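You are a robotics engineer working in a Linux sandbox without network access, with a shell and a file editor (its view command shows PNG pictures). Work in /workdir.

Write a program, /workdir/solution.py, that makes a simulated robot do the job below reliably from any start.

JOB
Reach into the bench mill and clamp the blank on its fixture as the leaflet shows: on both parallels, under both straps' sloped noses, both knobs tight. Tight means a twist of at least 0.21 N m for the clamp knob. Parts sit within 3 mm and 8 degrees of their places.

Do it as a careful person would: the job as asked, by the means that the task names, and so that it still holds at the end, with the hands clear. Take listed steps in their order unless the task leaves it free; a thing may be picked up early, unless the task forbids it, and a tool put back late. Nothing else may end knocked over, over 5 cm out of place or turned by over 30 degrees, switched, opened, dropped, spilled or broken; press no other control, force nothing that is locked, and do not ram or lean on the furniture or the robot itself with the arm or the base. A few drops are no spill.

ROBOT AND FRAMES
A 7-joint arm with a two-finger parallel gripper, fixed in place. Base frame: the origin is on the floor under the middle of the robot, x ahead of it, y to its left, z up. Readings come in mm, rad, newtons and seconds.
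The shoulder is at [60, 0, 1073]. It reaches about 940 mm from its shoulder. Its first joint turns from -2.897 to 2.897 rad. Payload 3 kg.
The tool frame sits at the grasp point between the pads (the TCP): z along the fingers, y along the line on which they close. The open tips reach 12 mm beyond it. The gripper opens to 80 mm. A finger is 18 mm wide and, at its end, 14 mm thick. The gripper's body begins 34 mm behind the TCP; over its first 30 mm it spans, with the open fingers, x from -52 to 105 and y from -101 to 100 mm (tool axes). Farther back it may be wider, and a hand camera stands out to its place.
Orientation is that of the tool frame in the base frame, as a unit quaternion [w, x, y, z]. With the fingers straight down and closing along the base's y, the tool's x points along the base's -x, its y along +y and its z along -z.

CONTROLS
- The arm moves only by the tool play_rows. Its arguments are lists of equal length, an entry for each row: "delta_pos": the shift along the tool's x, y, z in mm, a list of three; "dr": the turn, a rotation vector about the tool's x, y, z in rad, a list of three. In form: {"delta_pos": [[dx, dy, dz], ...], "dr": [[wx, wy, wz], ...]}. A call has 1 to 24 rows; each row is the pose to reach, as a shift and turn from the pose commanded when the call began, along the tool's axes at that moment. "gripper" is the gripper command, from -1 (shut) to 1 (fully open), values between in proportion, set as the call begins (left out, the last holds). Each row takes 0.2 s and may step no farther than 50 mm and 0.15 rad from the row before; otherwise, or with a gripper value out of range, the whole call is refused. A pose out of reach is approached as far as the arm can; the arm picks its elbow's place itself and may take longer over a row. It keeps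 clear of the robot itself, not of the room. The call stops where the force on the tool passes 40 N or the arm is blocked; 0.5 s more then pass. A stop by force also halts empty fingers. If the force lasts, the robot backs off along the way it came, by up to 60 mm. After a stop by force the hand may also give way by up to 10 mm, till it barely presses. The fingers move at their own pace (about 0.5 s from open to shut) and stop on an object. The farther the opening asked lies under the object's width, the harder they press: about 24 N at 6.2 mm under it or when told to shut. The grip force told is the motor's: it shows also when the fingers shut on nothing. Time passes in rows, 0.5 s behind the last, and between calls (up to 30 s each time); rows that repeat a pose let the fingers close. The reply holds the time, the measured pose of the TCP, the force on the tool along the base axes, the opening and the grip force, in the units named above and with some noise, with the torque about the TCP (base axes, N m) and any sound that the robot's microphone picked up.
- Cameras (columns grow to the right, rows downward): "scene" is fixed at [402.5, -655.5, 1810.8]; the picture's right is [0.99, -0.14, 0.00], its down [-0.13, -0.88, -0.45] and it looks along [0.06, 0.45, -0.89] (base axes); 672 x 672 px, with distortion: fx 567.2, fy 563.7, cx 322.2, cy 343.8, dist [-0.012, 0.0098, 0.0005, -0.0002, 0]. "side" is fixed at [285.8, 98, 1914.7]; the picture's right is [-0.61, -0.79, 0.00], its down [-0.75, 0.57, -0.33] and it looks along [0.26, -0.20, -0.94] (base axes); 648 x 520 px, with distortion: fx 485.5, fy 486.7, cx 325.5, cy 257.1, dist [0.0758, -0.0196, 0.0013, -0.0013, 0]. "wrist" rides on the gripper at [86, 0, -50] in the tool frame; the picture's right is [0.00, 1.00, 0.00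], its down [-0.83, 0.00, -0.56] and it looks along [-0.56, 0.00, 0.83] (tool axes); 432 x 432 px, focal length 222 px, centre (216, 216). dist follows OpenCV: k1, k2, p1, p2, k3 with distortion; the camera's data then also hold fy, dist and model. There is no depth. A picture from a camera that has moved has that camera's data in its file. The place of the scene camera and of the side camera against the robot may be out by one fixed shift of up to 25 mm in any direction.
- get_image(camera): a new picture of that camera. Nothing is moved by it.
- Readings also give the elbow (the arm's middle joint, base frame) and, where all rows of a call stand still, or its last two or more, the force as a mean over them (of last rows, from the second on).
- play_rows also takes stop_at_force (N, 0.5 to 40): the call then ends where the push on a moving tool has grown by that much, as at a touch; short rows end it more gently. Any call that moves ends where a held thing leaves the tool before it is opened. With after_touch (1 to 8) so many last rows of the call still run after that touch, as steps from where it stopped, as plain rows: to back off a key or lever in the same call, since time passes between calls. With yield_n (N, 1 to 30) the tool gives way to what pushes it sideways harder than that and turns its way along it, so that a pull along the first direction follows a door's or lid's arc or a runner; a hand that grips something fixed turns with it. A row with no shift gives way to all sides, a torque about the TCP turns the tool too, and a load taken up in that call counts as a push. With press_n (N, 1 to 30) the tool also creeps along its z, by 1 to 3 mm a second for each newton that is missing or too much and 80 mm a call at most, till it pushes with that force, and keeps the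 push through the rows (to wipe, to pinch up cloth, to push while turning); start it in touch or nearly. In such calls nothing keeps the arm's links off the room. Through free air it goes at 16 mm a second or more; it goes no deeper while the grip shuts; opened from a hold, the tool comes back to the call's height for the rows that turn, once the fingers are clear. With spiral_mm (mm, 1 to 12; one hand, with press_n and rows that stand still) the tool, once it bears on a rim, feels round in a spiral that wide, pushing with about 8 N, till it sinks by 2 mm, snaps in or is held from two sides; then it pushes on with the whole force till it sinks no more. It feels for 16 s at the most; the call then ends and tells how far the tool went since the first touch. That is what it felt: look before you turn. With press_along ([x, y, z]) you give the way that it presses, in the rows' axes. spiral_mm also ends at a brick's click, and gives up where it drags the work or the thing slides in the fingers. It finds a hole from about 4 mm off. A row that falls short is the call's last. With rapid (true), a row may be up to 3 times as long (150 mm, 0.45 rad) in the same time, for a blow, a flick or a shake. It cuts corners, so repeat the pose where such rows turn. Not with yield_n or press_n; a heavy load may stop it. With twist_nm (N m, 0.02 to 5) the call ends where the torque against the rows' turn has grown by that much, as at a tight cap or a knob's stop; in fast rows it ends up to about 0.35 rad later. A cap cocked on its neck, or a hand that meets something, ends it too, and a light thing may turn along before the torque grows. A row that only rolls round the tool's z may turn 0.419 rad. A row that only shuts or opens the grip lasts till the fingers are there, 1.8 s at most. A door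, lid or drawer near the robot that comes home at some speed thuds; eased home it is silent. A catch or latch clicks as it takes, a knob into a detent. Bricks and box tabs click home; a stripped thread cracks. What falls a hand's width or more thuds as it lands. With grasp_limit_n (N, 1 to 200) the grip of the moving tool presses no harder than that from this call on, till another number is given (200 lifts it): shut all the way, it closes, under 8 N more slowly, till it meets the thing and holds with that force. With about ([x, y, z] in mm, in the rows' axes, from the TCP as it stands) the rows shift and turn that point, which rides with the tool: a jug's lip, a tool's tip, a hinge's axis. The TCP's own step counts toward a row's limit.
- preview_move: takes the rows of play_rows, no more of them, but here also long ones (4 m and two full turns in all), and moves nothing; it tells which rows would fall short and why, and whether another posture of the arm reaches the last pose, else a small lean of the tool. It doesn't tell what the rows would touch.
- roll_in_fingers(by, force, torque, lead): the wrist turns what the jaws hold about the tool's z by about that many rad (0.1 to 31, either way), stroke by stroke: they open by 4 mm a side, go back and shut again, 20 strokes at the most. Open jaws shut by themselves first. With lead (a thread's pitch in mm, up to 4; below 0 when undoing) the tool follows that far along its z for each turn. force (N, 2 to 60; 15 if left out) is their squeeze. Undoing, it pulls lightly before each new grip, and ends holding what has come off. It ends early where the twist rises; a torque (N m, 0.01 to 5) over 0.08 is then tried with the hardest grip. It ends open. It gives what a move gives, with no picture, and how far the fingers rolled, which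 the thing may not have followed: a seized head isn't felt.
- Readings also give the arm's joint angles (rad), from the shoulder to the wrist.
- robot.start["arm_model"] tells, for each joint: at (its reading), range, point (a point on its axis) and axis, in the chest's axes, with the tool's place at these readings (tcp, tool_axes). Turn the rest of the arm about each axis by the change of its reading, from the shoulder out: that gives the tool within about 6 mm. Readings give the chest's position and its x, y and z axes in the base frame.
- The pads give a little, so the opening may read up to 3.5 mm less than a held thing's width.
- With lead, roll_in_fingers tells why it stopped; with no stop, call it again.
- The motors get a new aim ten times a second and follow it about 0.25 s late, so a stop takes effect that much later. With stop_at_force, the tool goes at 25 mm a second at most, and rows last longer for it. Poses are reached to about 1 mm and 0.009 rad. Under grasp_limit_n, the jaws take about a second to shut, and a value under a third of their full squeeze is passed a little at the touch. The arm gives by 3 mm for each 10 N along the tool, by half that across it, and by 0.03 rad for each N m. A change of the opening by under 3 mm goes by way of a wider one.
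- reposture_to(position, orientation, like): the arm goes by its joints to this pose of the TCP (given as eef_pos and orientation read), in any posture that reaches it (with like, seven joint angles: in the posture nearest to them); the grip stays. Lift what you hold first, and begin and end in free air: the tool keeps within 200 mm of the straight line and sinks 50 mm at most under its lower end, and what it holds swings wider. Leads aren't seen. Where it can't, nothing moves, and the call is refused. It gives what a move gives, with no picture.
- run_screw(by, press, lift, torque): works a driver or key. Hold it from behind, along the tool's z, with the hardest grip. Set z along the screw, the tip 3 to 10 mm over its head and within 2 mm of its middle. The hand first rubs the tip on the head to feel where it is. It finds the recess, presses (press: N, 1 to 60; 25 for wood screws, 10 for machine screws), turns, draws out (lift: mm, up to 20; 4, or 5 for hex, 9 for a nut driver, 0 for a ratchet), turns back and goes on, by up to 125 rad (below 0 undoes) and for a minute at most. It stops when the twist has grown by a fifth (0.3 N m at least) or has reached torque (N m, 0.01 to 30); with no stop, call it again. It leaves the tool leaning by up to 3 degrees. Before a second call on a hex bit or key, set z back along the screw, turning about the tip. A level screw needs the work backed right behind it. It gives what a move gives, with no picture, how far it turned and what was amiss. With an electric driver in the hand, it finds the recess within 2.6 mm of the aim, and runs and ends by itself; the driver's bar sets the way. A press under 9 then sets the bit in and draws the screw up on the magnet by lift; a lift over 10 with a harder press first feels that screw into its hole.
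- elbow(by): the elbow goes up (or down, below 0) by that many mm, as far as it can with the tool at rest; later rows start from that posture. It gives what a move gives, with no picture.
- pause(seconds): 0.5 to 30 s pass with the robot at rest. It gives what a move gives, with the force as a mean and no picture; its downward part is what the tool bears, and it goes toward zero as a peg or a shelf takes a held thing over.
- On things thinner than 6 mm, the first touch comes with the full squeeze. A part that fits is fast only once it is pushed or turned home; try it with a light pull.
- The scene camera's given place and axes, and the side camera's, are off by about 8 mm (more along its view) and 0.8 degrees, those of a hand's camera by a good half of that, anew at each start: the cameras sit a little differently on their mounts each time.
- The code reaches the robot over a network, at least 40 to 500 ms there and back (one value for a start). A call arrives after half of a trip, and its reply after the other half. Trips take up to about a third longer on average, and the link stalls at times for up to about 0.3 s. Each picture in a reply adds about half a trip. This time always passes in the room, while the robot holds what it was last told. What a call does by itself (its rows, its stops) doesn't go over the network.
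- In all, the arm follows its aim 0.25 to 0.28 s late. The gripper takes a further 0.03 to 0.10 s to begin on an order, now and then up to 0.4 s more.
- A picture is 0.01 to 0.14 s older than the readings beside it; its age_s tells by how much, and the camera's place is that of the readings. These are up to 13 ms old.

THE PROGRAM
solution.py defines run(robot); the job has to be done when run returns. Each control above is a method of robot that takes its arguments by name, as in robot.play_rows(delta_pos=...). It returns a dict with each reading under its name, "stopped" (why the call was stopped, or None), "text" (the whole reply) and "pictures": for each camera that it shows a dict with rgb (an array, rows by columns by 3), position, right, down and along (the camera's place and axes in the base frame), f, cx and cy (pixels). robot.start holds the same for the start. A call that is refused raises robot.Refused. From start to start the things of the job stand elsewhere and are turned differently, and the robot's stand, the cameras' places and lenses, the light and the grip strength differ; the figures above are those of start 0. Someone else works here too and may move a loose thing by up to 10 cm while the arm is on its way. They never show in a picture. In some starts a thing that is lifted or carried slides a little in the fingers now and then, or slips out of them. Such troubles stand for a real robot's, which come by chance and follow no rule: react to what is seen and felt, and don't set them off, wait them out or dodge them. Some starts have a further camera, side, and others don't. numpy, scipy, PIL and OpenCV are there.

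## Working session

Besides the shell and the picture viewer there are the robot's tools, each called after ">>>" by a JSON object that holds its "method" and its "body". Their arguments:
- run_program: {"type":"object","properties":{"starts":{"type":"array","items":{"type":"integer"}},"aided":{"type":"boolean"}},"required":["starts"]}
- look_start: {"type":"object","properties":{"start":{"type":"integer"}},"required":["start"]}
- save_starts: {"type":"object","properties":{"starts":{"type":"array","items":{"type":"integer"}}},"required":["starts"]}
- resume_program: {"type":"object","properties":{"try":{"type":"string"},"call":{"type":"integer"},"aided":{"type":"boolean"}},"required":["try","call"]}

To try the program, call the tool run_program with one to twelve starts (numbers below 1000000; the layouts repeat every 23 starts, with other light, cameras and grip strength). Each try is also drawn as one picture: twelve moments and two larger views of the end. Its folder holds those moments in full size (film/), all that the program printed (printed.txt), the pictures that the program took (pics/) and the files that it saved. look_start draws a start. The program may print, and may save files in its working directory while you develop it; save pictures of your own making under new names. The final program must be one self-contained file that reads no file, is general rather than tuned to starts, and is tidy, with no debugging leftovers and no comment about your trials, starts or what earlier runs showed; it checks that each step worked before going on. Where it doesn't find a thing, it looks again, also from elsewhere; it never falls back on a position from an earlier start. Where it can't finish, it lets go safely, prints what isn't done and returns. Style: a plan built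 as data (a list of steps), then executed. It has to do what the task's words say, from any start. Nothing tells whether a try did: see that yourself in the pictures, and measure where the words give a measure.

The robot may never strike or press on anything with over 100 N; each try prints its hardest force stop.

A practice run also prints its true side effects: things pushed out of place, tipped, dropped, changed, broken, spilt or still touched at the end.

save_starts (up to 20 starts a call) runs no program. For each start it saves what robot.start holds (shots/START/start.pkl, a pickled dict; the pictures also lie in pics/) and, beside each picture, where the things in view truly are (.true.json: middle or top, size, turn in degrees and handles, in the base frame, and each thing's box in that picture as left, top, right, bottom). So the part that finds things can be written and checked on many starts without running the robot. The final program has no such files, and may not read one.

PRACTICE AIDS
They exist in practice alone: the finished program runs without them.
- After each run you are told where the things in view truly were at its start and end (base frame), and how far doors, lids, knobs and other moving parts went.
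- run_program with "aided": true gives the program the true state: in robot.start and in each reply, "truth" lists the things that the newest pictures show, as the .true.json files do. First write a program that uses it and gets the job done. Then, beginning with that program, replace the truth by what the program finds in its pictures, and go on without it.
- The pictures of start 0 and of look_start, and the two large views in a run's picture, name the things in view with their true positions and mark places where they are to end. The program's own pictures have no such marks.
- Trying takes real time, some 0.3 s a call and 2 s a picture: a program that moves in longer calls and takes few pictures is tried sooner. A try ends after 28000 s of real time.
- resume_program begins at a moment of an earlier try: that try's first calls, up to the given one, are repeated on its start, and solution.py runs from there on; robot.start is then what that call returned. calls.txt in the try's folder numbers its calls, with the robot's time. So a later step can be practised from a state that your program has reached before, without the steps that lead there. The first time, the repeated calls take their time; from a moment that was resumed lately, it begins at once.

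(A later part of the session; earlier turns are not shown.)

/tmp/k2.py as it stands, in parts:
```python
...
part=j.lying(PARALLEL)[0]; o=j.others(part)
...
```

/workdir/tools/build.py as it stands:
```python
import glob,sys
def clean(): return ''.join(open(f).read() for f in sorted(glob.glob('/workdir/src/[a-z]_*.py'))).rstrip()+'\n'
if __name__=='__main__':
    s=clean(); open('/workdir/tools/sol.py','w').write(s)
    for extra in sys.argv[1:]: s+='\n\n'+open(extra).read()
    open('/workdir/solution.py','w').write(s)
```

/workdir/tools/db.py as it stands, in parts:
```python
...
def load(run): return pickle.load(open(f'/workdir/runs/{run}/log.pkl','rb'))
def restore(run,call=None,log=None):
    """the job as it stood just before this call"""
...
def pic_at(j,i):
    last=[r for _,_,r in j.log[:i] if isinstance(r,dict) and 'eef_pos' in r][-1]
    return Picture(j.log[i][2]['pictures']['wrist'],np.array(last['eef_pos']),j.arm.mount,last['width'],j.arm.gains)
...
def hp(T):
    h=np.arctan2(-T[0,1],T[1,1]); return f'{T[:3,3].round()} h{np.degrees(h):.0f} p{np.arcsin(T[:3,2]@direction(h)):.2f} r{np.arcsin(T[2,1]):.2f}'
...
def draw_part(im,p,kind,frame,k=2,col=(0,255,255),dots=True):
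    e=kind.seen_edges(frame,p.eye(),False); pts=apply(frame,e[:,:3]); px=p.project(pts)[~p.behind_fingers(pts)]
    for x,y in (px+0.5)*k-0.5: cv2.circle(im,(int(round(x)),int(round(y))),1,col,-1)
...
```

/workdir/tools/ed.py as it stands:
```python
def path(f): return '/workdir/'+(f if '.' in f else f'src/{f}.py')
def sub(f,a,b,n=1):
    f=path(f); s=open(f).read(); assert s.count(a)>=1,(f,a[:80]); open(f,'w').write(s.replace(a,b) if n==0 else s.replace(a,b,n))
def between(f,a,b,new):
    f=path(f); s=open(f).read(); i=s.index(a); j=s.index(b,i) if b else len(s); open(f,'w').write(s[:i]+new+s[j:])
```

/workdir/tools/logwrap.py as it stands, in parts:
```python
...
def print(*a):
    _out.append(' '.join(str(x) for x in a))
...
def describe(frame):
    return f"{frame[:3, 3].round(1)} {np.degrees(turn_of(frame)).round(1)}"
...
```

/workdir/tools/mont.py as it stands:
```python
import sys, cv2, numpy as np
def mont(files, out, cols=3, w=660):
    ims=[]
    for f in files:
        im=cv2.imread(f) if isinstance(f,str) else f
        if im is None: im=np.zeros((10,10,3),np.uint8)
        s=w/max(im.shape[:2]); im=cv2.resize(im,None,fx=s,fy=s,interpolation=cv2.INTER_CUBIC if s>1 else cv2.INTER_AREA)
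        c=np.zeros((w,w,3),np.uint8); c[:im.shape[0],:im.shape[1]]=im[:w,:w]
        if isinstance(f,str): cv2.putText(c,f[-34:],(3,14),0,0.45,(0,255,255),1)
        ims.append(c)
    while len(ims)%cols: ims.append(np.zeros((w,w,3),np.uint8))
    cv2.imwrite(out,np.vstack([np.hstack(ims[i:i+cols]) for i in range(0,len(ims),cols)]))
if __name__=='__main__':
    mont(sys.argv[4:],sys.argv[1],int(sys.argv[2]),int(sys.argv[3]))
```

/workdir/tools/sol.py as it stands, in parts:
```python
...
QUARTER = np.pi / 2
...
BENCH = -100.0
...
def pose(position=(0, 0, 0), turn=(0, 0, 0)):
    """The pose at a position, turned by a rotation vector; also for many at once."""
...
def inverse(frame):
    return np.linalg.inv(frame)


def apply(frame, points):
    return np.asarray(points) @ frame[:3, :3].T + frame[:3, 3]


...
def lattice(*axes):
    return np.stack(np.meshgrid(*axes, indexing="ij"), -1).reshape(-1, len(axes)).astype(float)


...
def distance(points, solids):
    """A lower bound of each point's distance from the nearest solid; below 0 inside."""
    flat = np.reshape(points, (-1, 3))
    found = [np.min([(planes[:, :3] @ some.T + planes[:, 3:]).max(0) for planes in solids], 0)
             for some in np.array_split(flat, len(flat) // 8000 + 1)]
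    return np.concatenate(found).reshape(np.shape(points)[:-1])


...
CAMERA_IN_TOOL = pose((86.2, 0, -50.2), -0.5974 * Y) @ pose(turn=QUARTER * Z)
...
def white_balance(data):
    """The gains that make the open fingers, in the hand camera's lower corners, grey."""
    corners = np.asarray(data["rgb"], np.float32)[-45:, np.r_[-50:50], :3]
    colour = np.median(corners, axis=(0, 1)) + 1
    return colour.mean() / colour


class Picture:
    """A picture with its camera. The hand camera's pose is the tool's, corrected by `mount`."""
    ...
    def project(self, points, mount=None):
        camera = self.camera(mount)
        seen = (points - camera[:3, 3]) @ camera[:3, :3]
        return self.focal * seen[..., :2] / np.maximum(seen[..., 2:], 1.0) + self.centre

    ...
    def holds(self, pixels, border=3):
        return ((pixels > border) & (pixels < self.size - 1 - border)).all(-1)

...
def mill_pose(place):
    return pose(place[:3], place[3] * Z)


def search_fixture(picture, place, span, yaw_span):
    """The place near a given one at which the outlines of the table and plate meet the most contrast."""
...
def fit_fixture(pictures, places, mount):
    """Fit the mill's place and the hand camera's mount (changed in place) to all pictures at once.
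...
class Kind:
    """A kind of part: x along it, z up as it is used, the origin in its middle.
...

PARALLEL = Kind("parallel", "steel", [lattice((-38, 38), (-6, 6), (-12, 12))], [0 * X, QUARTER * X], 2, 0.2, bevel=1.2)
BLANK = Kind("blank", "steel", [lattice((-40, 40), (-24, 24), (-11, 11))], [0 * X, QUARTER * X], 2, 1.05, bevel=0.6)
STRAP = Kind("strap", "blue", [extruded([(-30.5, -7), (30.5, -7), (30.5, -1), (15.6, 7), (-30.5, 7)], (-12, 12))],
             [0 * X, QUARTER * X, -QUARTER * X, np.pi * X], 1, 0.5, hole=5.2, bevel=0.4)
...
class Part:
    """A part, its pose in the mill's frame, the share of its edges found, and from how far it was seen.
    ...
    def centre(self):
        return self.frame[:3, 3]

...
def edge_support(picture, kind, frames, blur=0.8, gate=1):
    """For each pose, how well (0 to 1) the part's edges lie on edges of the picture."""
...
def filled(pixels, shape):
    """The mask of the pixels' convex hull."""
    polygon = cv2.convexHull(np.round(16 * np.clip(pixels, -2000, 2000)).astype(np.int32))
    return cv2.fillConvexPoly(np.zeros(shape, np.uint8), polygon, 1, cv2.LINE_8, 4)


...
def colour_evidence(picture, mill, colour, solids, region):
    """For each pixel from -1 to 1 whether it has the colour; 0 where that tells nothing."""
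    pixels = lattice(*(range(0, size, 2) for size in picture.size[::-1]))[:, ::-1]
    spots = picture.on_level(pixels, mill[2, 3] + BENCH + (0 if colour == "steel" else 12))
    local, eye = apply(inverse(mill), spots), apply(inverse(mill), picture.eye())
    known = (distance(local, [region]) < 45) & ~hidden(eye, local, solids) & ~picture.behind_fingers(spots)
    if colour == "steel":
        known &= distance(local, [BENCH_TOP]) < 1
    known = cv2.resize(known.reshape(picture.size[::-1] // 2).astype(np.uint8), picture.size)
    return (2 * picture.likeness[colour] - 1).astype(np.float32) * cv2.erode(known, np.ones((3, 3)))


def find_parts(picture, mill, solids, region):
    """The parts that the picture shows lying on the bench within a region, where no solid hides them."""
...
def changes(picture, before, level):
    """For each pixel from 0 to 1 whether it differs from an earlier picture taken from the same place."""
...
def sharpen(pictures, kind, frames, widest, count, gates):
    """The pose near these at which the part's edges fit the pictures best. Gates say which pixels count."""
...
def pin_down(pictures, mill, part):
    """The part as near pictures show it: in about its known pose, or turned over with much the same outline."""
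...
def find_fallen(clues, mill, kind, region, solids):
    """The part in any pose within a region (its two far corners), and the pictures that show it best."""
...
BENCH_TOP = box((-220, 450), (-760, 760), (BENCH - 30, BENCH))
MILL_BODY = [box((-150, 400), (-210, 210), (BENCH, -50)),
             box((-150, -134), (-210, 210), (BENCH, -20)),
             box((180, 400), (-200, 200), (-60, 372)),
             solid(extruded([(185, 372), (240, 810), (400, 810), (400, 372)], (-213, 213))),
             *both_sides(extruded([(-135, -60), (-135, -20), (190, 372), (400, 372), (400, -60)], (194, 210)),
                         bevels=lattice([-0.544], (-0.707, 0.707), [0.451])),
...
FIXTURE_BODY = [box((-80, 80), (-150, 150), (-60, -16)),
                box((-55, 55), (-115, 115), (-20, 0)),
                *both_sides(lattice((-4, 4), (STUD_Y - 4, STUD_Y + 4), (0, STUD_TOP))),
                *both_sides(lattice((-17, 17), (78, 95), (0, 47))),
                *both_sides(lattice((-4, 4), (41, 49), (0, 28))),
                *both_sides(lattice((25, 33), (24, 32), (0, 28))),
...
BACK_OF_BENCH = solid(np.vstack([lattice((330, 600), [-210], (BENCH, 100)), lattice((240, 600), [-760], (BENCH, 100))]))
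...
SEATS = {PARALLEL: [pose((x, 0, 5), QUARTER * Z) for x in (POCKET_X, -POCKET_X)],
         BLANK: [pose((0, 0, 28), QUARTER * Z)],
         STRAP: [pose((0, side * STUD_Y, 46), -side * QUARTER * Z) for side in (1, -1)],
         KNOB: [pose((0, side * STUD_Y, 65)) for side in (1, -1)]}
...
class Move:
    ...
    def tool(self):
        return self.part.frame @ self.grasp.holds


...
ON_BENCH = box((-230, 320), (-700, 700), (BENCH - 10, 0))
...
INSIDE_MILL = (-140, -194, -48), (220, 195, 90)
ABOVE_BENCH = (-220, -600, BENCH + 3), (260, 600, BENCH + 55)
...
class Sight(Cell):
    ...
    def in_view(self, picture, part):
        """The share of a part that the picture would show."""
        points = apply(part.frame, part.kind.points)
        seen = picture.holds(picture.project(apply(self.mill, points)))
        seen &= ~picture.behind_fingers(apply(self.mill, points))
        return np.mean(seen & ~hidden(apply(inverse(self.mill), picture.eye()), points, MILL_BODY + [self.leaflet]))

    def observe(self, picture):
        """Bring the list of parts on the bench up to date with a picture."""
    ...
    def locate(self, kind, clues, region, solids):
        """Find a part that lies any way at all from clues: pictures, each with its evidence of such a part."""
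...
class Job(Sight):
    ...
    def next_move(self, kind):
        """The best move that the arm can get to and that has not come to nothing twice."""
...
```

View /workdir/view/a.png

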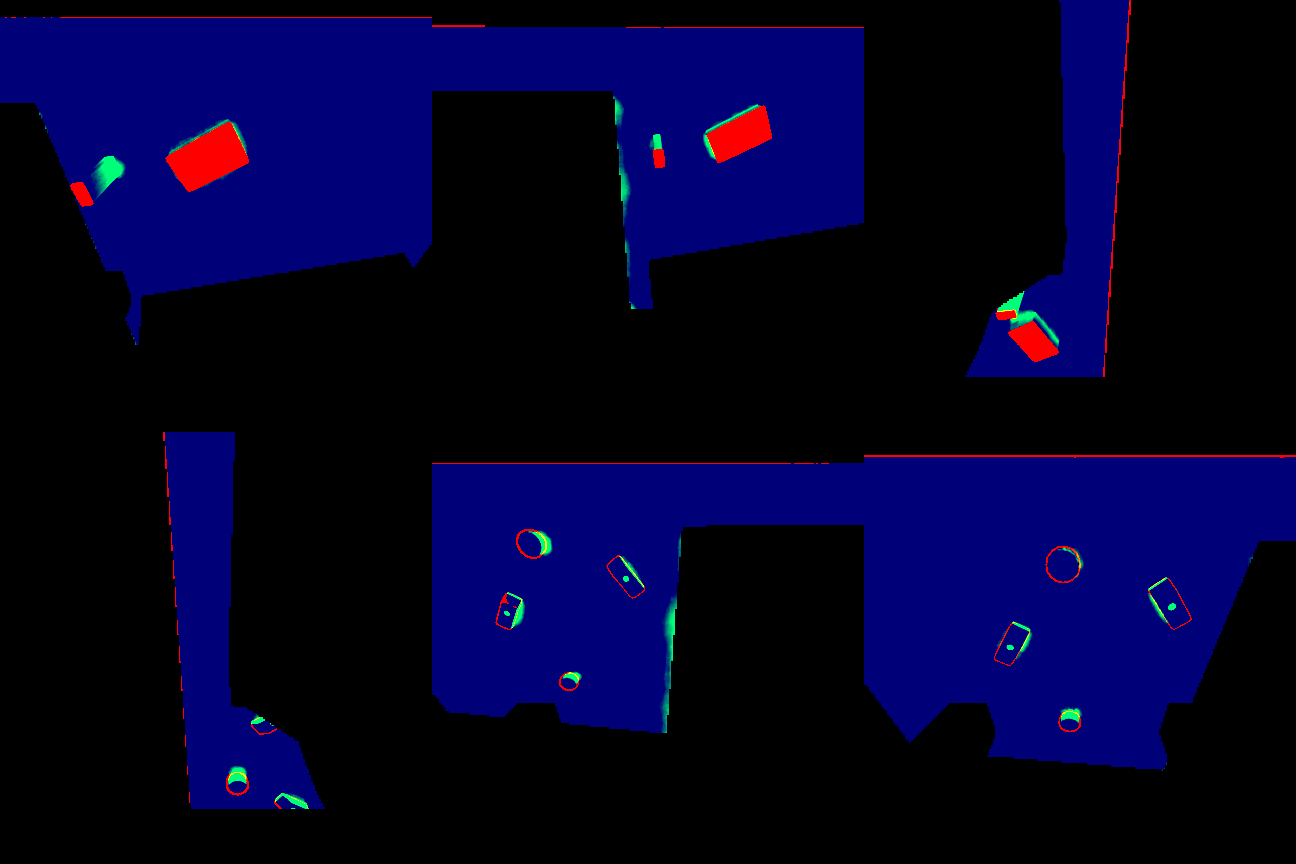

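```bash
cd /workdir && cat > /tmp/e.py <<'EOF'
from ed import *
sub('d_parts','''        known &= distance(local, [BENCH_TOP]) < 1
''','''        known &= distance(local - 15 * Z, [BENCH_TOP]) < -6
''')
sub('d_parts','''PARALLEL = Kind("parallel", "steel", [lattice((-38, 38), (-6, 6), (-12, 12))], [0 * X, QUARTER * X], 2, 0.2, bevel=1.2)
BLANK = Kind("blank", "steel", [lattice((-40, 40), (-24, 24), (-11, 11))], [0 * X, QUARTER * X], 2, 1.05, bevel=0.6)
''','''BLOCK_RESTS = [0 * X, QUARTER * X, QUARTER * Y]
PARALLEL = Kind("parallel", "steel", [lattice((-38, 38), (-6, 6), (-12, 12))], BLOCK_RESTS, 2, 0.2, bevel=1.2)
BLANK = Kind("blank", "steel", [lattice((-40, 40), (-24, 24), (-11, 11))], BLOCK_RESTS, 2, 1.05, bevel=0.6)
''')
EOF
PYTHONPATH=$PYTHONPATH:tools python3 /tmp/e.py && python3 tools/build.py tools/logwrap.py && cd tools && export OMP_NUM_THREADS=1 && cat > /tmp/t.py <<'EOF'
from db import *
import time
run='038_start1006'; log=load(run); j=restore(run,130,log)
for i in (102,111,113,116):
    p=pic_at(j,i); t=time.time()
    print(i,[(q.kind.name,describe(q.frame),round(q.share,2),round(j.in_view(p,q),2)) for q in find_parts(p,j.mill,MILL_BODY+[BACK_OF_BENCH,j.leaflet],ON_BENCH)],round(time.time()-t,1))
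j=restore(run,103,log); j.observe(pic_at(j,111)); print([(q.kind.name,q.centre.round()) for q in j.loose])
t=time.time(); m=j.next_move(PARALLEL); print(time.time()-t)
if m: print(m.way,m.cost,hp(m.tool),m.grasp.widths,describe(m.goal),hp(m.goal@m.grasp.holds))
EOF
PYTHONPATH=$PYTHONPATH:. timeout 550 python3 /tmp/t.py
```

```text
102 [('blank', '[-95.8 394.  -89. ] [  0.    0.  119.1]', np.float64(0.83), np.float64(1.0)), ('parallel', '[-80.8 275.9 -62. ] [-7.6 89.8  7.6]', np.float64(0.89), np.float64(0.99))] 0.8
111 [('blank', '[-96.5 393.9 -89. ] [ -0.   -0.  118.2]', np.float64(0.9), np.float64(1.0))] 0.5
113 [('blank', '[-96.1 393.4 -89. ] [ -0.   -0.  118.5]', np.float64(0.79), np.float64(1.0)), ('parallel', '[-81.5 275.1 -62. ] [-5.8 89.9  5.8]', np.float64(0.94), np.float64(1.0))] 0.4
116 [('blank', '[-95.7 392.9 -89. ] [ -0.   -0.  118.3]', np.float64(0.89), np.float64(1.0))] 0.4
[('blank', array([-97., 394., -89.])), ('strap', array([ -24., -495.,  -93.])), ('strap', array([ -81., -292.,  -93.])), ('knob', array([ 126., -420.,  -88.])), ('knob', array([-131., -420.,  -87.]))]
0.00015306472778320312
```

```bash
cd /workdir/tools && export OMP_NUM_THREADS=1 && cat > /tmp/t.py <<'EOF'
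from db import *
import time
run='038_start1006'; log=load(run)
j=restore(run,103,log); j.observe(pic_at(j,102)); print([(q.kind.name,q.centre.round()) for q in j.loose])
t=time.time(); m=j.next_move(PARALLEL); print(time.time()-t)
if m: print(m.way,m.cost,hp(m.tool),m.grasp.widths,describe(m.goal),hp(m.goal@m.grasp.holds))
for kind,rest in ((PARALLEL,2),(BLANK,2)):
  for pos,yaw in (((-120,300),0),((-60,400),1.0),((40,330),2.0),((-180,100),.5),((-100,-300),1.5)):
    j.loose=[Part(kind,pose((*pos,BENCH),yaw*Z)@kind.rests[rest])]; j.tried=[]; t=time.time(); m=j.next_move(kind)
    print(kind.name,pos,round(time.time()-t),None if m is None else (m.way,round(m.cost),hp(m.tool),m.grasp.widths,m.goal[2,:3].round(2),hp(m.goal@m.grasp.holds)))
# general search with darkness
j=restore(run,130,log)
pics=[pic_at(j,i) for i in (109,111,113,116,120,122,125,128)]
solids=MILL_BODY+[BACK_OF_BENCH,j.leaflet]
for dark in (0,1):
    clues=[]
    for p in pics:
        e=colour_evidence(p,j.mill,'steel',solids,ON_BENCH)
        if dark: e=np.maximum(e,(2*np.clip((0.75-p.grey/np.median(p.grey[e<0]))/0.12,0,1)-1))*(e!=0)
        clues.append((p,e.astype(np.float32)))
    j.inspect=lambda part,*a: print(dark,describe(part.frame))
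    j.locate(PARALLEL,clues,ABOVE_BENCH,solids+[BENCH_TOP])
EOF
PYTHONPATH=$PYTHONPATH:. timeout 550 python3 /tmp/t.py
```

```text
[('parallel', array([-81., 276., -62.])), ('blank', array([-96., 394., -89.])), ('strap', array([ -24., -495.,  -93.])), ('strap', array([ -81., -292.,  -93.])), ('knob', array([ 126., -420.,  -88.])), ('knob', array([-131., -420.,  -87.]))]
0.39335203170776367
carry 130.988509924504 [-81. 276. -33.] h100 p-1.00 r0.00 24.0 [-120.   280.   -86.7] [ 90.4 -14.9 -32.2] [-145.  294.  -81.] h-30 p0.38 r0.00
parallel (-120, 300) 0 ('carry', 14, '[-120.  300.  -28.] h-0 p0.50 r0.00', np.float64(12.0), array([-0.13,  0.  , -0.99]), '[-97. 349. -79.] h120 p-0.94 r0.00')
parallel (-60, 400) 0 ('carry', 13, '[-60. 400. -28.] h57 p0.50 r0.00', np.float64(12.0), array([-0.13, -0.  , -0.99]), '[-69. 417. -79.] h150 p-0.94 r0.00')
parallel (40, 330) 1 ('drag', 46, '[ 41. 329.  -9.] h135 p-0.57 r0.00', np.float64(0.0), array([-1.,  0.,  0.]), '[ 37. 289.  -9.] h135 p-0.57 r0.00')
parallel (-180, 100) 1 ('carry', 18, '[-185.   97.  -33.] h29 p0.25 r0.00', np.float64(12.0), array([-0.19,  0.  , -0.98]), '[-54. 344. -69.] h120 p-1.12 r0.00')
parallel (-100, -300) 3 ('carry', 15, '[-100. -300.  -33.] h86 p0.50 r0.00', np.float64(12.0), array([-0.13, -0.  , -0.99]), '[ -80. -349.  -79.] h-90 p-0.94 r-0.00')
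blank (-120, 300) 0 ('carry', 14, '[-120.  300.  -26.] h-0 p0.50 r0.00', np.float64(48.0), array([-0.13,  0.  , -0.99]), '[-97. 349. -79.] h120 p-0.94 r0.00')
blank (-60, 400) 0 ('carry', 13, '[-60. 400. -24.] h57 p0.50 r0.00', np.float64(48.0), array([-0.13, -0.  , -0.99]), '[-71. 418. -79.] h150 p-0.94 r0.00')
blank (40, 330) 1 ('carry', 39, '[ 40. 330. -29.] h-155 p-0.12 r-0.00', np.float64(22.0), array([-0.85,  0.11, -0.52]), '[ -5. 336. -32.] h-150 p0.00 r0.55')
blank (-180, 100) 1 ('carry', 21, '[-185.   97.  -29.] h29 p0.25 r0.00', np.float64(48.0), array([-0.19,  0.  , -0.98]), '[-55. 345. -70.] h120 p-1.12 r0.00')
blank (-100, -300) 3 ('carry', 15, '[-100. -300.  -29.] h86 p0.50 r0.00', np.float64(48.0), array([-0.13, -0.  , -0.99]), '[ -80. -351.  -80.] h-90 p-0.94 r-0.00')
1 [-81.6 275.2 -62.5] [-7.3 89.9  7.6]
```

```bash
cd /workdir/tools && export OMP_NUM_THREADS=1 && cat >> db.py <<'EOF'
def saved_pics(run,mount):
    from PIL import Image
    out=[]; gains=None
    for f in sorted(glob.glob(f'/workdir/runs/{run}/pics/*_wrist.png')):
        d=json.load(open(f[:-3]+'json')); d['rgb']=np.array(Image.open(f))
        if gains is None: gains=white_balance(d)
        p=Picture(d); tool=p.given@inverse(CAMERA_IN_TOOL); p=Picture(d,tool[:3,3],mount,80.0,gains); p.name=f[-13:-10]; out.append(p)
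    return out
EOF
cat ../runs/037_start1000/pics/004_wrist.json | head -c 600; cat > /tmp/t.py <<'EOF'
from db import *
mount=np.zeros(6); ps=saved_pics('037_start1000',mount)
pl=np.array([650.5,-297.1,840.5,np.radians(-45.1)]); pl,sh=fit_fixture(ps[1:8],[search_fixture(p,pl,14,.015) for p in ps[1:8]],mount); print(pl,mount,sh)
M=mill_pose(pl); P=np.array([708,-474,820.]); print(apply(inverse(M),P))
for i,p in enumerate(ps[:52]): print(i,p.name,hp(inverse(M)@p.tool),p.project(P).round() if p.holds(p.project(P)) else '')
EOF
PYTHONPATH=$PYTHONPATH:. timeout 550 python3 /tmp/t.py
```

```text
{"position": [525.0, -197.1, 1160.4], "right": [0.6772, 0.7358, 0.0011], "down": [0.6065, -0.559, 0.5655], "along": [0.4166, -0.3823, -0.8247], "f": 222.3, "cx": 216.0, "cy": 216.0, "age_s": 0.017}[ 651.15 -297.62  840.35   -0.79] [-2.09  4.52 -7.71  0.    0.    0.01] [np.float64(0.900523560209424), np.float64(0.9005102040816326), np.float64(0.8948948948948949), np.float64(0.9105058365758755), np.float64(0.9183673469387755), np.float64(0.9459459459459459), np.float64(0.9529914529914529)]
[165.02 -84.32 -20.35]
0 000 [-392.  147.  274.] h45 p-0.00 r0.00 
1 004 [-74. -15. 270.] h2 p0.00 r0.00 [179. 250.]
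2 006 [-12.   2. 139.] h1 p0.00 r-0.00 [158. 281.]
3 009 [27. -0. 98.] h-0 p-0.33 r-0.00 [143. 344.]
4 011 [-19. -69. 141.] h28 p-0.15 r0.00 [145. 294.]
5 014 [-20.  70. 135.] h-29 p-0.15 r-0.00 [187. 338.]
6 018 [-40.  51. 121.] h90 p-0.10 r-0.00 
7 020 [ 3.  9. 89.] h90 p-0.20 r-0.00 
8 023 [-124.  109.  156.] h17 p-0.00 r0.00 [ 52. 291.]
9 026 [-121. -110.  150.] h-17 p0.00 r0.00 [279. 309.]
10 029 [ 38.  61. 132.] h29 p0.30 r0.00 [ 31. 165.]
11 032 [ 40. -60. 131.] h-29 p0.30 r0.00 [247. 214.]
12 039 [-100. -260.  201.] h-0 p-0.00 r-0.00 [308. 286.]
13 042 [-101.  259.  199.] h0 p-0.00 r-0.00 [ 39. 288.]
14 047 [-73. 354.  -7.] h50 p-0.00 r0.00 
15 064 [17.  0. 65.] h89 p-0.00 r-0.00 
16 068 [-75. -16. 271.] h2 p0.01 r0.00 [179. 249.]
17 070 [-13.  -2. 139.] h1 p-0.00 r-0.00 [160. 282.]
18 072 [ 27.   0. 100.] h-0 p-0.33 r0.00 [144. 343.]
19 075 [-17. -70. 141.] h28 p-0.15 r-0.00 [147. 294.]
20 077 [-20.  70. 135.] h-29 p-0.15 r-0.01 [187. 337.]
21 081 [-40.  50. 121.] h90 p-0.10 r0.00 
22 083 [ 4.  5. 87.] h90 p-0.20 r-0.01 
23 086 [-125.  114.  159.] h18 p-0.01 r-0.00 [ 49. 290.]
24 089 [-121. -110.  150.] h-17 p-0.00 r0.00 [279. 310.]
25 092 [ 36.  62. 134.] h29 p0.30 r0.00 [ 31. 165.]
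26 095 [ 40. -60. 131.] h-29 p0.30 r0.00 [247. 214.]
27 098 [83.  0. 68.] h-30 p0.00 r0.00 [188. 295.]
28 100 [ 33. -26.  59.] h90 p0.30 r-0.00 
29 108 [-170. -130.  111.] h-90 p-0.20 r-0.00 
30 113 [-170.  130.  111.] h90 p-0.20 r0.00 
31 116 [-100. -260.  201.] h0 p-0.00 r-0.00 [308. 286.]
32 121 [  18. -340.   60.] h-0 p0.20 r0.00 
33 126 [-100.  260.  201.] h0 p-0.00 r0.00 [ 38. 287.]
34 128 [-121.  300.   60.] h17 p0.40 r0.00 
35 135 [-100. -400.  111.] h-0 p-0.00 r0.00 [415. 331.]
36 141 [-100.  341.  111.] h23 p0.10 r-0.00 
37 150 [  4. 258.  -7.] h-108 p0.26 r0.68 [318. 264.]
38 160 [-84. 330. -13.] h-107 p0.26 r0.68 [340. 250.]
39 166 [-120.  300.   61.] h17 p0.40 r-0.00 
40 169 [-100.  340.  111.] h23 p0.10 r0.00 
41 171 [-99. 260. 202.] h-0 p0.00 r-0.00 [ 39. 285.]
42 173 [-170.  130.  111.] h90 p-0.20 r-0.00 
43 178 [-170. -130.  111.] h-90 p-0.20 r0.00 
44 181 [-100. -260.  200.] h-0 p-0.00 r0.00 [308. 285.]
45 186 [  23. -339.   62.] h0 p0.20 r-0.00 
46 188 [ -99. -398.  112.] h0 p0.00 r0.00 [413. 330.]
47 191 [-70. -11. 267.] h2 p0.01 r-0.00 [177. 248.]
48 193 [-12.  -1. 139.] h1 p0.00 r-0.00 [160. 281.]
49 196 [28. -1. 98.] h-0 p-0.33 r-0.00 [144. 343.]
50 198 [-19. -72. 142.] h28 p-0.14 r-0.00 [148. 294.]
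51 200 [-20.  71. 136.] h-28 p-0.15 r-0.00 [186. 338.]
```

```bash
cd /workdir/tools && export OMP_NUM_THREADS=1 && cat > /tmp/t.py <<'EOF'
from db import *
from mont import mont
import time
mount=np.zeros(6); ps=saved_pics('037_start1000',mount)
pl=np.array([650.5,-297.1,840.5,np.radians(-45.1)]); pl,sh=fit_fixture(ps[1:8],[search_fixture(p,pl,14,.015) for p in ps[1:8]],mount)
M=mill_pose(pl); P=np.array([708,-474,820.])
clues=[(p,2*changes(p,b,M[2,3]-20)-1) for p,b in zip(ps[16:27],ps[1:12])]
ims=[]
for k in (0,1,3,8,10):
    p,e=clues[k]; ims.append(np.ascontiguousarray((255*(p.rgb[...,::-1]/255)**.6).astype(np.uint8)))
for k in (0,1,3,8,10): ims.append(cv2.cvtColor(((clues[k][1]+1)*127).astype(np.uint8),cv2.COLOR_GRAY2BGR))
mont(ims,'/workdir/view/a.png',5,330)
solids=MILL_BODY[:2] + MILL_BODY[4:6] + FIXTURE_BODY[:2]
part,pics=find_fallen(clues,M,PARALLEL,INSIDE_MILL,solids); print(describe(part.frame))
for near in ([ps[27],ps[28]],[ps[27]],[]):
    r=pin_down([*near,*pics[:2]],M,part); print(describe(r.frame),r.share,[edge_support(p,PARALLEL,(M@r.frame)[None]).round(2) for p in [*near,*pics[:2]]],[p.name for p in pics])
mont([np.ascontiguousarray((255*(p.rgb[...,::-1]/255)**.6).astype(np.uint8)) for p in ps[27:29]],'/workdir/view/b.png',2,500)
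EOF
PYTHONPATH=$PYTHONPATH:. timeout 550 python3 /tmp/t.py
```

```text
[79.9 -2.1 -0.9] [ -4.8 -92.5 108.1]
[83.3 -2.1 -5. ] [ -6.4 -91.6 108.9] 0.3416349440200129 [array([0.1]), array([0.15]), array([0.57]), array([0.55])] ['095', '083', '092', '072', '081']
[83.4 -2.  -5.2] [ -6.6 -91.6 109. ] 0.4079154654700649 [array([0.1]), array([0.57]), array([0.55])] ['095', '083', '092', '072', '081']
[83.1 -2.3 -4.9] [ -7.1 -91.4 108.9] 0.5575918167933527 [array([0.56]), array([0.56])] ['095', '083', '092', '072', '081']
```

View /workdir/view/a.png

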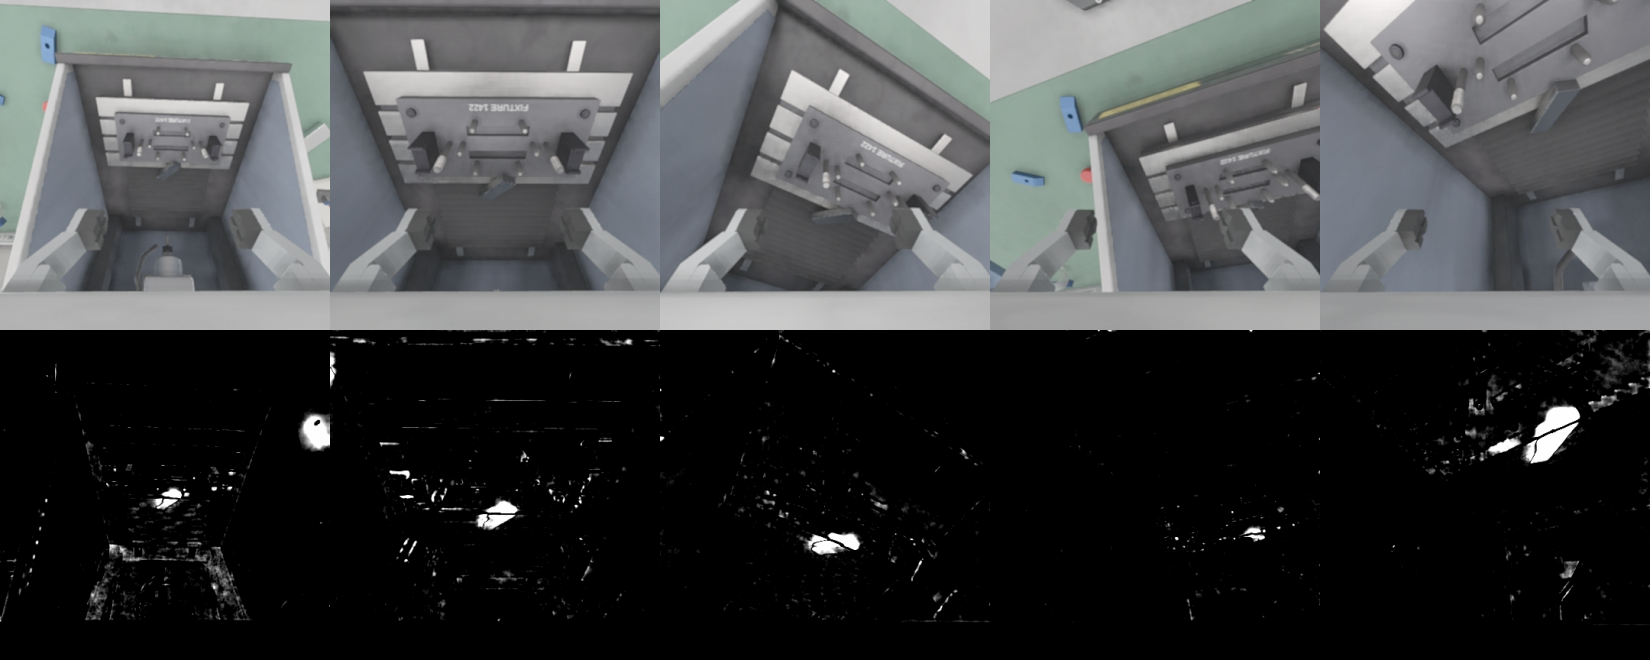

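View /workdir/view/b.png

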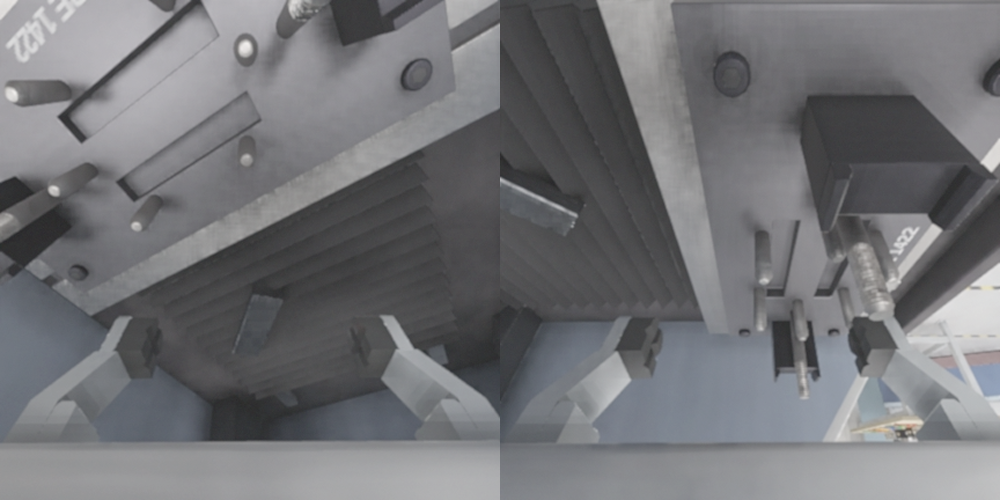

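```bash
cd /workdir/tools && export OMP_NUM_THREADS=1 && cat > /tmp/t.py <<'EOF'
from db import *
from mont import mont
import time
mount=np.zeros(6); ps=saved_pics('037_start1000',mount)
pl=np.array([650.5,-297.1,840.5,np.radians(-45.1)]); pl,sh=fit_fixture(ps[1:8],[search_fixture(p,pl,14,.015) for p in ps[1:8]],mount)
M=mill_pose(pl); P=np.array([708,-474,820.])
print(len(ps)); print([(i,p.name,(inverse(M)@p.tool)[:3,3].round().astype(int).tolist()) for i,p in enumerate(ps) if i>56][:32])
clues=[(p,2*changes(p,b,M[2,3]-20)-1) for p,b in zip(ps[47:58],ps[1:12])]
ims=[]
for k in (0,1,3,9,10):
    p,e=clues[k]; ims.append(np.ascontiguousarray((255*(p.rgb[...,::-1]/255)**.6).astype(np.uint8)))
for k in (0,1,3,9,10): ims.append(cv2.cvtColor(((clues[k][1]+1)*127).astype(np.uint8),cv2.COLOR_GRAY2BGR))
mont(ims,'/workdir/view/a.png',5,330)
solids=MILL_BODY[:2] + MILL_BODY[4:6] + FIXTURE_BODY[:2]
part,pics=find_fallen(clues,M,PARALLEL,INSIDE_MILL,solids); print(part and describe(part.frame))
for near in ([ps[27],ps[28]],[ps[58],ps[59]],[]):
    r=pin_down([*near,*pics[:2]],M,part); print(describe(r.frame),r.share,[edge_support(p,PARALLEL,(M@r.frame)[None]).round(2) for p in [*near,*pics[:2]]],[p.name for p in pics])
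EOF
PYTHONPATH=$PYTHONPATH:. timeout 550 python3 /tmp/t.py
```

```text
140
[(57, '216', [41, -60, 131]), (58, '218', [129, -38, 103]), (59, '224', [96, -55, 53]), (60, '232', [-31, 323, -6]), (61, '245', [14, 10, 62]), (62, '252', [16, 9, 85]), (63, '256', [-1, -10, 73]), (64, '259', [-73, -15, 272]), (65, '261', [-13, 2, 141]), (66, '263', [27, 1, 99]), (67, '265', [-22, -69, 142]), (68, '267', [-21, 70, 135]), (69, '269', [-41, 50, 121]), (70, '271', [4, 6, 89]), (71, '274', [-126, 108, 155]), (72, '277', [-120, -110, 150]), (73, '279', [39, 61, 130]), (74, '282', [40, -60, 131]), (75, '284', [125, -47, 114]), (76, '286', [125, -47, 114]), (77, '302', [-74, -15, 269]), (78, '304', [-12, 2, 138]), (79, '307', [29, 2, 97]), (80, '309', [-19, -69, 140]), (81, '311', [-20, 69, 135]), (82, '314', [-40, 51, 121]), (83, '316', [4, 11, 91]), (84, '318', [-125, 108, 155]), (85, '321', [-120, -109, 150]), (86, '323', [38, 63, 131]), (87, '327', [40, -60, 132]), (88, '329', [126, -16, 69])]
[166.4 -45.2 -21.3] [ 91.  -38.7 -32.8]
[165.1 -45.1 -20.2] [-72.1  29.8 -37.3] 0.38358391285337257 [array([0.42]), array([0.18]), array([0.37]), array([0.56])] ['205', '198', '196', '213', '216']
[166.9 -45.  -22. ] [-78.9  31.7 -38.4] 0.5785567055039141 [array([0.53]), array([0.82]), array([0.41]), array([0.55])] ['205', '198', '196', '213', '216']
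[167.3 -45.  -22.2] [-77.9  31.2 -39.3] 0.48327993357673904 [array([0.41]), array([0.56])] ['205', '198', '196', '213', '216']
```

View /workdir/view/a.png

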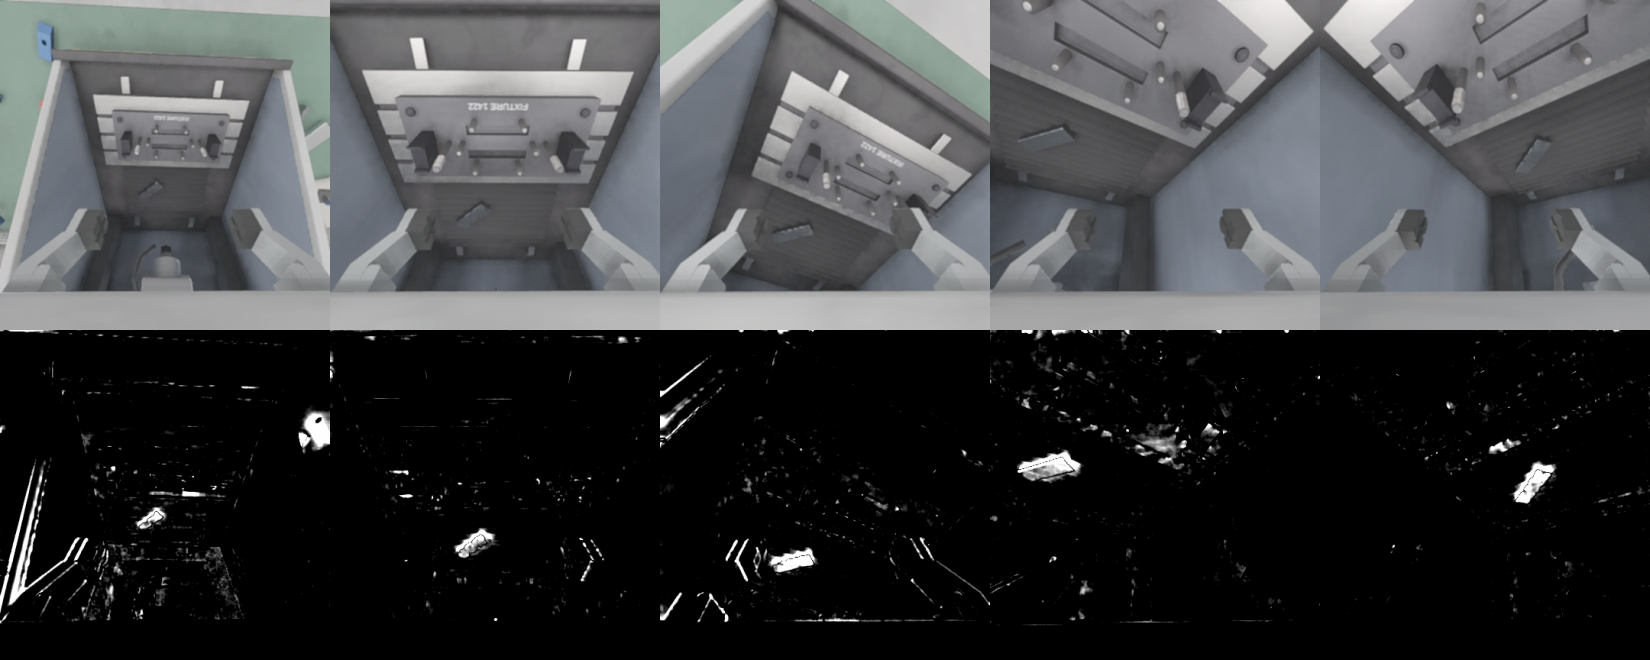

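```bash
cd /workdir/tools && export OMP_NUM_THREADS=1 && cat > /tmp/t.py <<'EOF'
from db import *
from mont import mont
import time
mount=np.zeros(6); ps=saved_pics('037_start1000',mount)
pl=np.array([650.5,-297.1,840.5,np.radians(-45.1)]); pl,sh=fit_fixture(ps[1:8],[search_fixture(p,pl,14,.015) for p in ps[1:8]],mount)
M=mill_pose(pl); P=np.array([708,-474,820.])
print([(i,p.name,(inverse(M)@p.tool)[:3,3].round().astype(int).tolist()) for i,p in enumerate(ps) if i>86 and abs((inverse(M)@p.tool)[1,3])<200 and (inverse(M)@p.tool)[0,3]>42 or i>86 and (inverse(M)@p.tool)[2,3]>250])
solids=MILL_BODY[:2] + MILL_BODY[4:6] + FIXTURE_BODY[:2]
seated=Part(PARALLEL,SEATS[PARALLEL][0]); ims=[]
for s in [i for i,p in enumerate(ps) if i>60 and (inverse(M)@p.tool)[2,3]>250 and i+12<len(ps)]:
    clues=[(p,2*changes(p,b,M[2,3]-20)-1) for p,b in zip(ps[s:s+11],ps[1:12])]
    for p,e in clues:
        o=filled(p.project(apply(M@seated.frame,1.15*PARALLEL.corners)),e.shape); e[(cv2.dilate(o,np.ones((9,9)))>0)&(e>0)]=0
    part,pics=find_fallen(clues,M,PARALLEL,INSIDE_MILL,solids); print(s,part and describe(part.frame))
    near=ps[s+11:s+13]
    r=pin_down([*near,*pics[:2]],M,part); print('  ',describe(r.frame),round(r.share,2),[edge_support(p,PARALLEL,(M@r.frame)[None]).round(2) for p in [*near,*pics[:2]]],[p.name for p in pics])
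    for p in near+list(pics[:1]):
        im=cv2.resize(np.ascontiguousarray((255*(p.rgb[...,::-1].clip(0,255)/255)**.6).astype(np.uint8)),None,fx=2,fy=2); draw_part(im,p,PARALLEL,M@r.frame)
        c=(2*p.project(apply(M,r.centre))).astype(int).clip(150,714); ims.append(np.ascontiguousarray(im[c[1]-150:c[1]+150,c[0]-150:c[0]+150]))
mont(ims,'/workdir/view/a.png',6,260)
EOF
PYTHONPATH=$PYTHONPATH:. timeout 550 python3 /tmp/t.py; sed -n 255,285p ../runs/037_start1000/calls.txt | tr '\n' ';'
```

```text
[(88, '329', [126, -16, 69]), (89, '334', [105, -37, 55]), (106, '400', [-73, -14, 271]), (117, '428', [127, -31, 104]), (118, '430', [127, -31, 104]), (119, '433', [-75, -15, 270]), (130, '460', [119, -20, 102]), (131, '465', [104, -70, 51])]
64 [166.5 -45.  -21.6] [ -43.7 -109.6   95.1]
   [165.7 -45.4 -20.6] [ 38.1  95.  103.9] 0.56 [array([0.53]), array([0.55]), array([0.58]), array([0.58])] ['282', '263', '259', '265', '277']
77 [166.8 -80.  -30.3] [ 49.5 102.7 115.7]
   [167.1 -80.4 -29.6] [ 48.2 101.9 115.3] 0.41 [array([0.44]), array([0.43]), array([0.45]), array([0.31])] ['327', '316', '321', '318', '311']
106 [154.3 -67.5 -28.4] [   0.8 -114.7   80.5]
   [154.9 -69.3 -26.9] [ 62.2  95.9 136.6] 0.46 [array([0.51]), array([0.53]), array([0.35]), array([0.43])] ['414', '425', '402', '416', '422']
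119 [159.9 -72.6 -29.4] [ 56.8  96.3 130.3]
   [163.6 -78.3 -35.2] [ 76.4  89.8 132.7] 0.42 [array([0.36]), array([0.57]), array([0.5]), array([0.27])] ['441', '447', '454', '435', '437']
255 544.0 s play_rows;256 545.7 s play_rows;257 547.1 s play_rows;258 550.0 s play_rows;259 551.5 s reposture_to;260 553.5 s play_rows;261 553.8 s get_image;262 555.8 s play_rows;263 556.2 s get_image;264 558.1 s play_rows;265 558.4 s get_image;266 560.7 s play_rows;267 561.0 s get_image;268 563.9 s play_rows;269 564.1 s get_image;270 568.8 s play_rows;271 570.2 s reposture_to;272 570.5 s get_image;273 572.2 s play_rows;274 572.5 s get_image;275 575.9 s play_rows;276 576.2 s get_image;277 578.7 s play_rows;278 580.2 s reposture_to;279 580.5 s get_image;280 583.2 s play_rows;281 583.5 s get_image;282 586.6 s play_rows;283 588.3 s reposture_to;284 588.6 s get_image;285 596.6 s play_rows;
```

View /workdir/view/a.png

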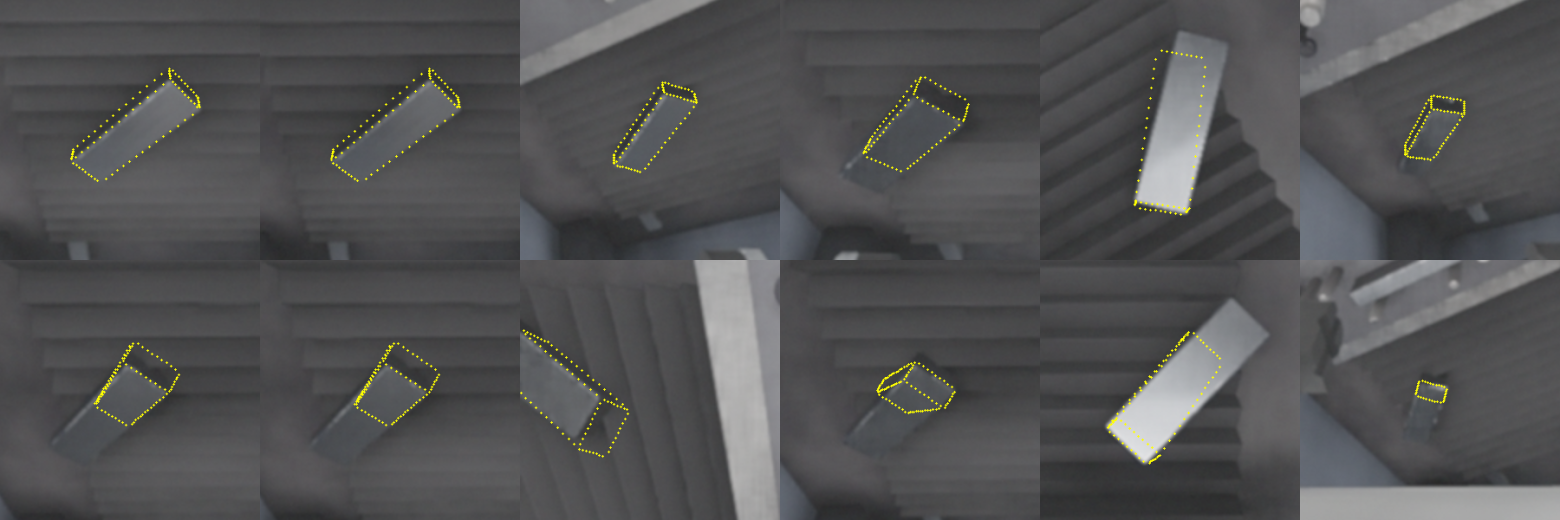

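```bash
cd /workdir/tools && export OMP_NUM_THREADS=1 && cat > /tmp/t.py <<'EOF'
from db import *
import time
mount=np.zeros(6); ps=saved_pics('037_start1000',mount)
pl=np.array([650.5,-297.1,840.5,np.radians(-45.1)]); pl,sh=fit_fixture(ps[1:8],[search_fixture(p,pl,14,.015) for p in ps[1:8]],mount)
M=mill_pose(pl); P=np.array([708,-474,820.])
solids=MILL_BODY[:2] + MILL_BODY[4:6] + FIXTURE_BODY[:2]
seated=Part(PARALLEL,SEATS[PARALLEL][0]); ims=[]; cases=[]
for s in (77,106,119):
    clues=[(p,2*changes(p,b,M[2,3]-20)-1) for p,b in zip(ps[s:s+11],ps[1:12])]
    for p,e in clues:
        o=filled(p.project(apply(M@seated.frame,1.15*PARALLEL.corners)),e.shape); e[(cv2.dilate(o,np.ones((9,9)))>0)&(e>0)]=0
    part,pics=find_fallen(clues,M,PARALLEL,INSIDE_MILL,solids)
    pp=[*ps[s+11:s+13],*pics[:2]]; cases.append((pp,part.frame))
    for widest,count in ((5,300),(8,300),(8,1000),(12,1000)):
        t=time.time(); f=sharpen(pp,PARALLEL,(M@part.frame)[None],widest,count,[1]*4)
        print(s,widest,count,(inverse(M)@f)[:3,3].round(),(inverse(M)@f)[:3,0].round(2),np.round([edge_support(p,PARALLEL,f[None])[0] for p in pp],2),round(time.time()-t,1))
pickle.dump((cases,M),open('/tmp/cases.pkl','wb'))
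EOF
PYTHONPATH=$PYTHONPATH:. timeout 550 python3 /tmp/t.py
```

```text
77 5 300 [168. -81. -29.] [-0.77  0.61  0.18] [0.44 0.4  0.43 0.3 ] 0.5
77 8 300 [167. -82. -26.] [-0.76  0.64  0.11] [0.44 0.49 0.45 0.3 ] 0.8
77 8 1000 [166. -84. -22.] [-0.72  0.7   0.02] [0.4  0.83 0.46 0.3 ] 2.1
77 12 1000 [166. -85. -21.] [-0.71  0.7  -0.02] [0.43 0.87 0.46 0.29] 3.4
106 5 300 [156. -70. -28.] [-0.75  0.39  0.53] [0.49 0.48 0.38 0.43] 0.5
106 8 300 [163. -75. -28.] [-0.74  0.33  0.58] [0.51 0.51 0.26 0.5 ] 0.8
106 8 1000 [158. -66. -32.] [-0.64  0.11  0.76] [0.47 0.45 0.48 0.33] 2.0
106 12 1000 [170. -77. -38.] [-0.7   0.41  0.59] [0.6  0.59 0.36 0.38] 3.3
119 5 300 [164. -78. -35.] [-0.63  0.47  0.62] [0.36 0.57 0.5  0.27] 0.5
119 8 300 [165. -83. -24.] [-0.72  0.69  0.1 ] [0.43 0.79 0.38 0.29] 0.8
119 8 1000 [166. -84. -22.] [-0.72  0.69  0.02] [0.43 0.78 0.39 0.3 ] 2.1
119 12 1000 [166. -85. -21.] [-0.72  0.7  -0.02] [0.49 0.88 0.43 0.3 ] 3.4
```

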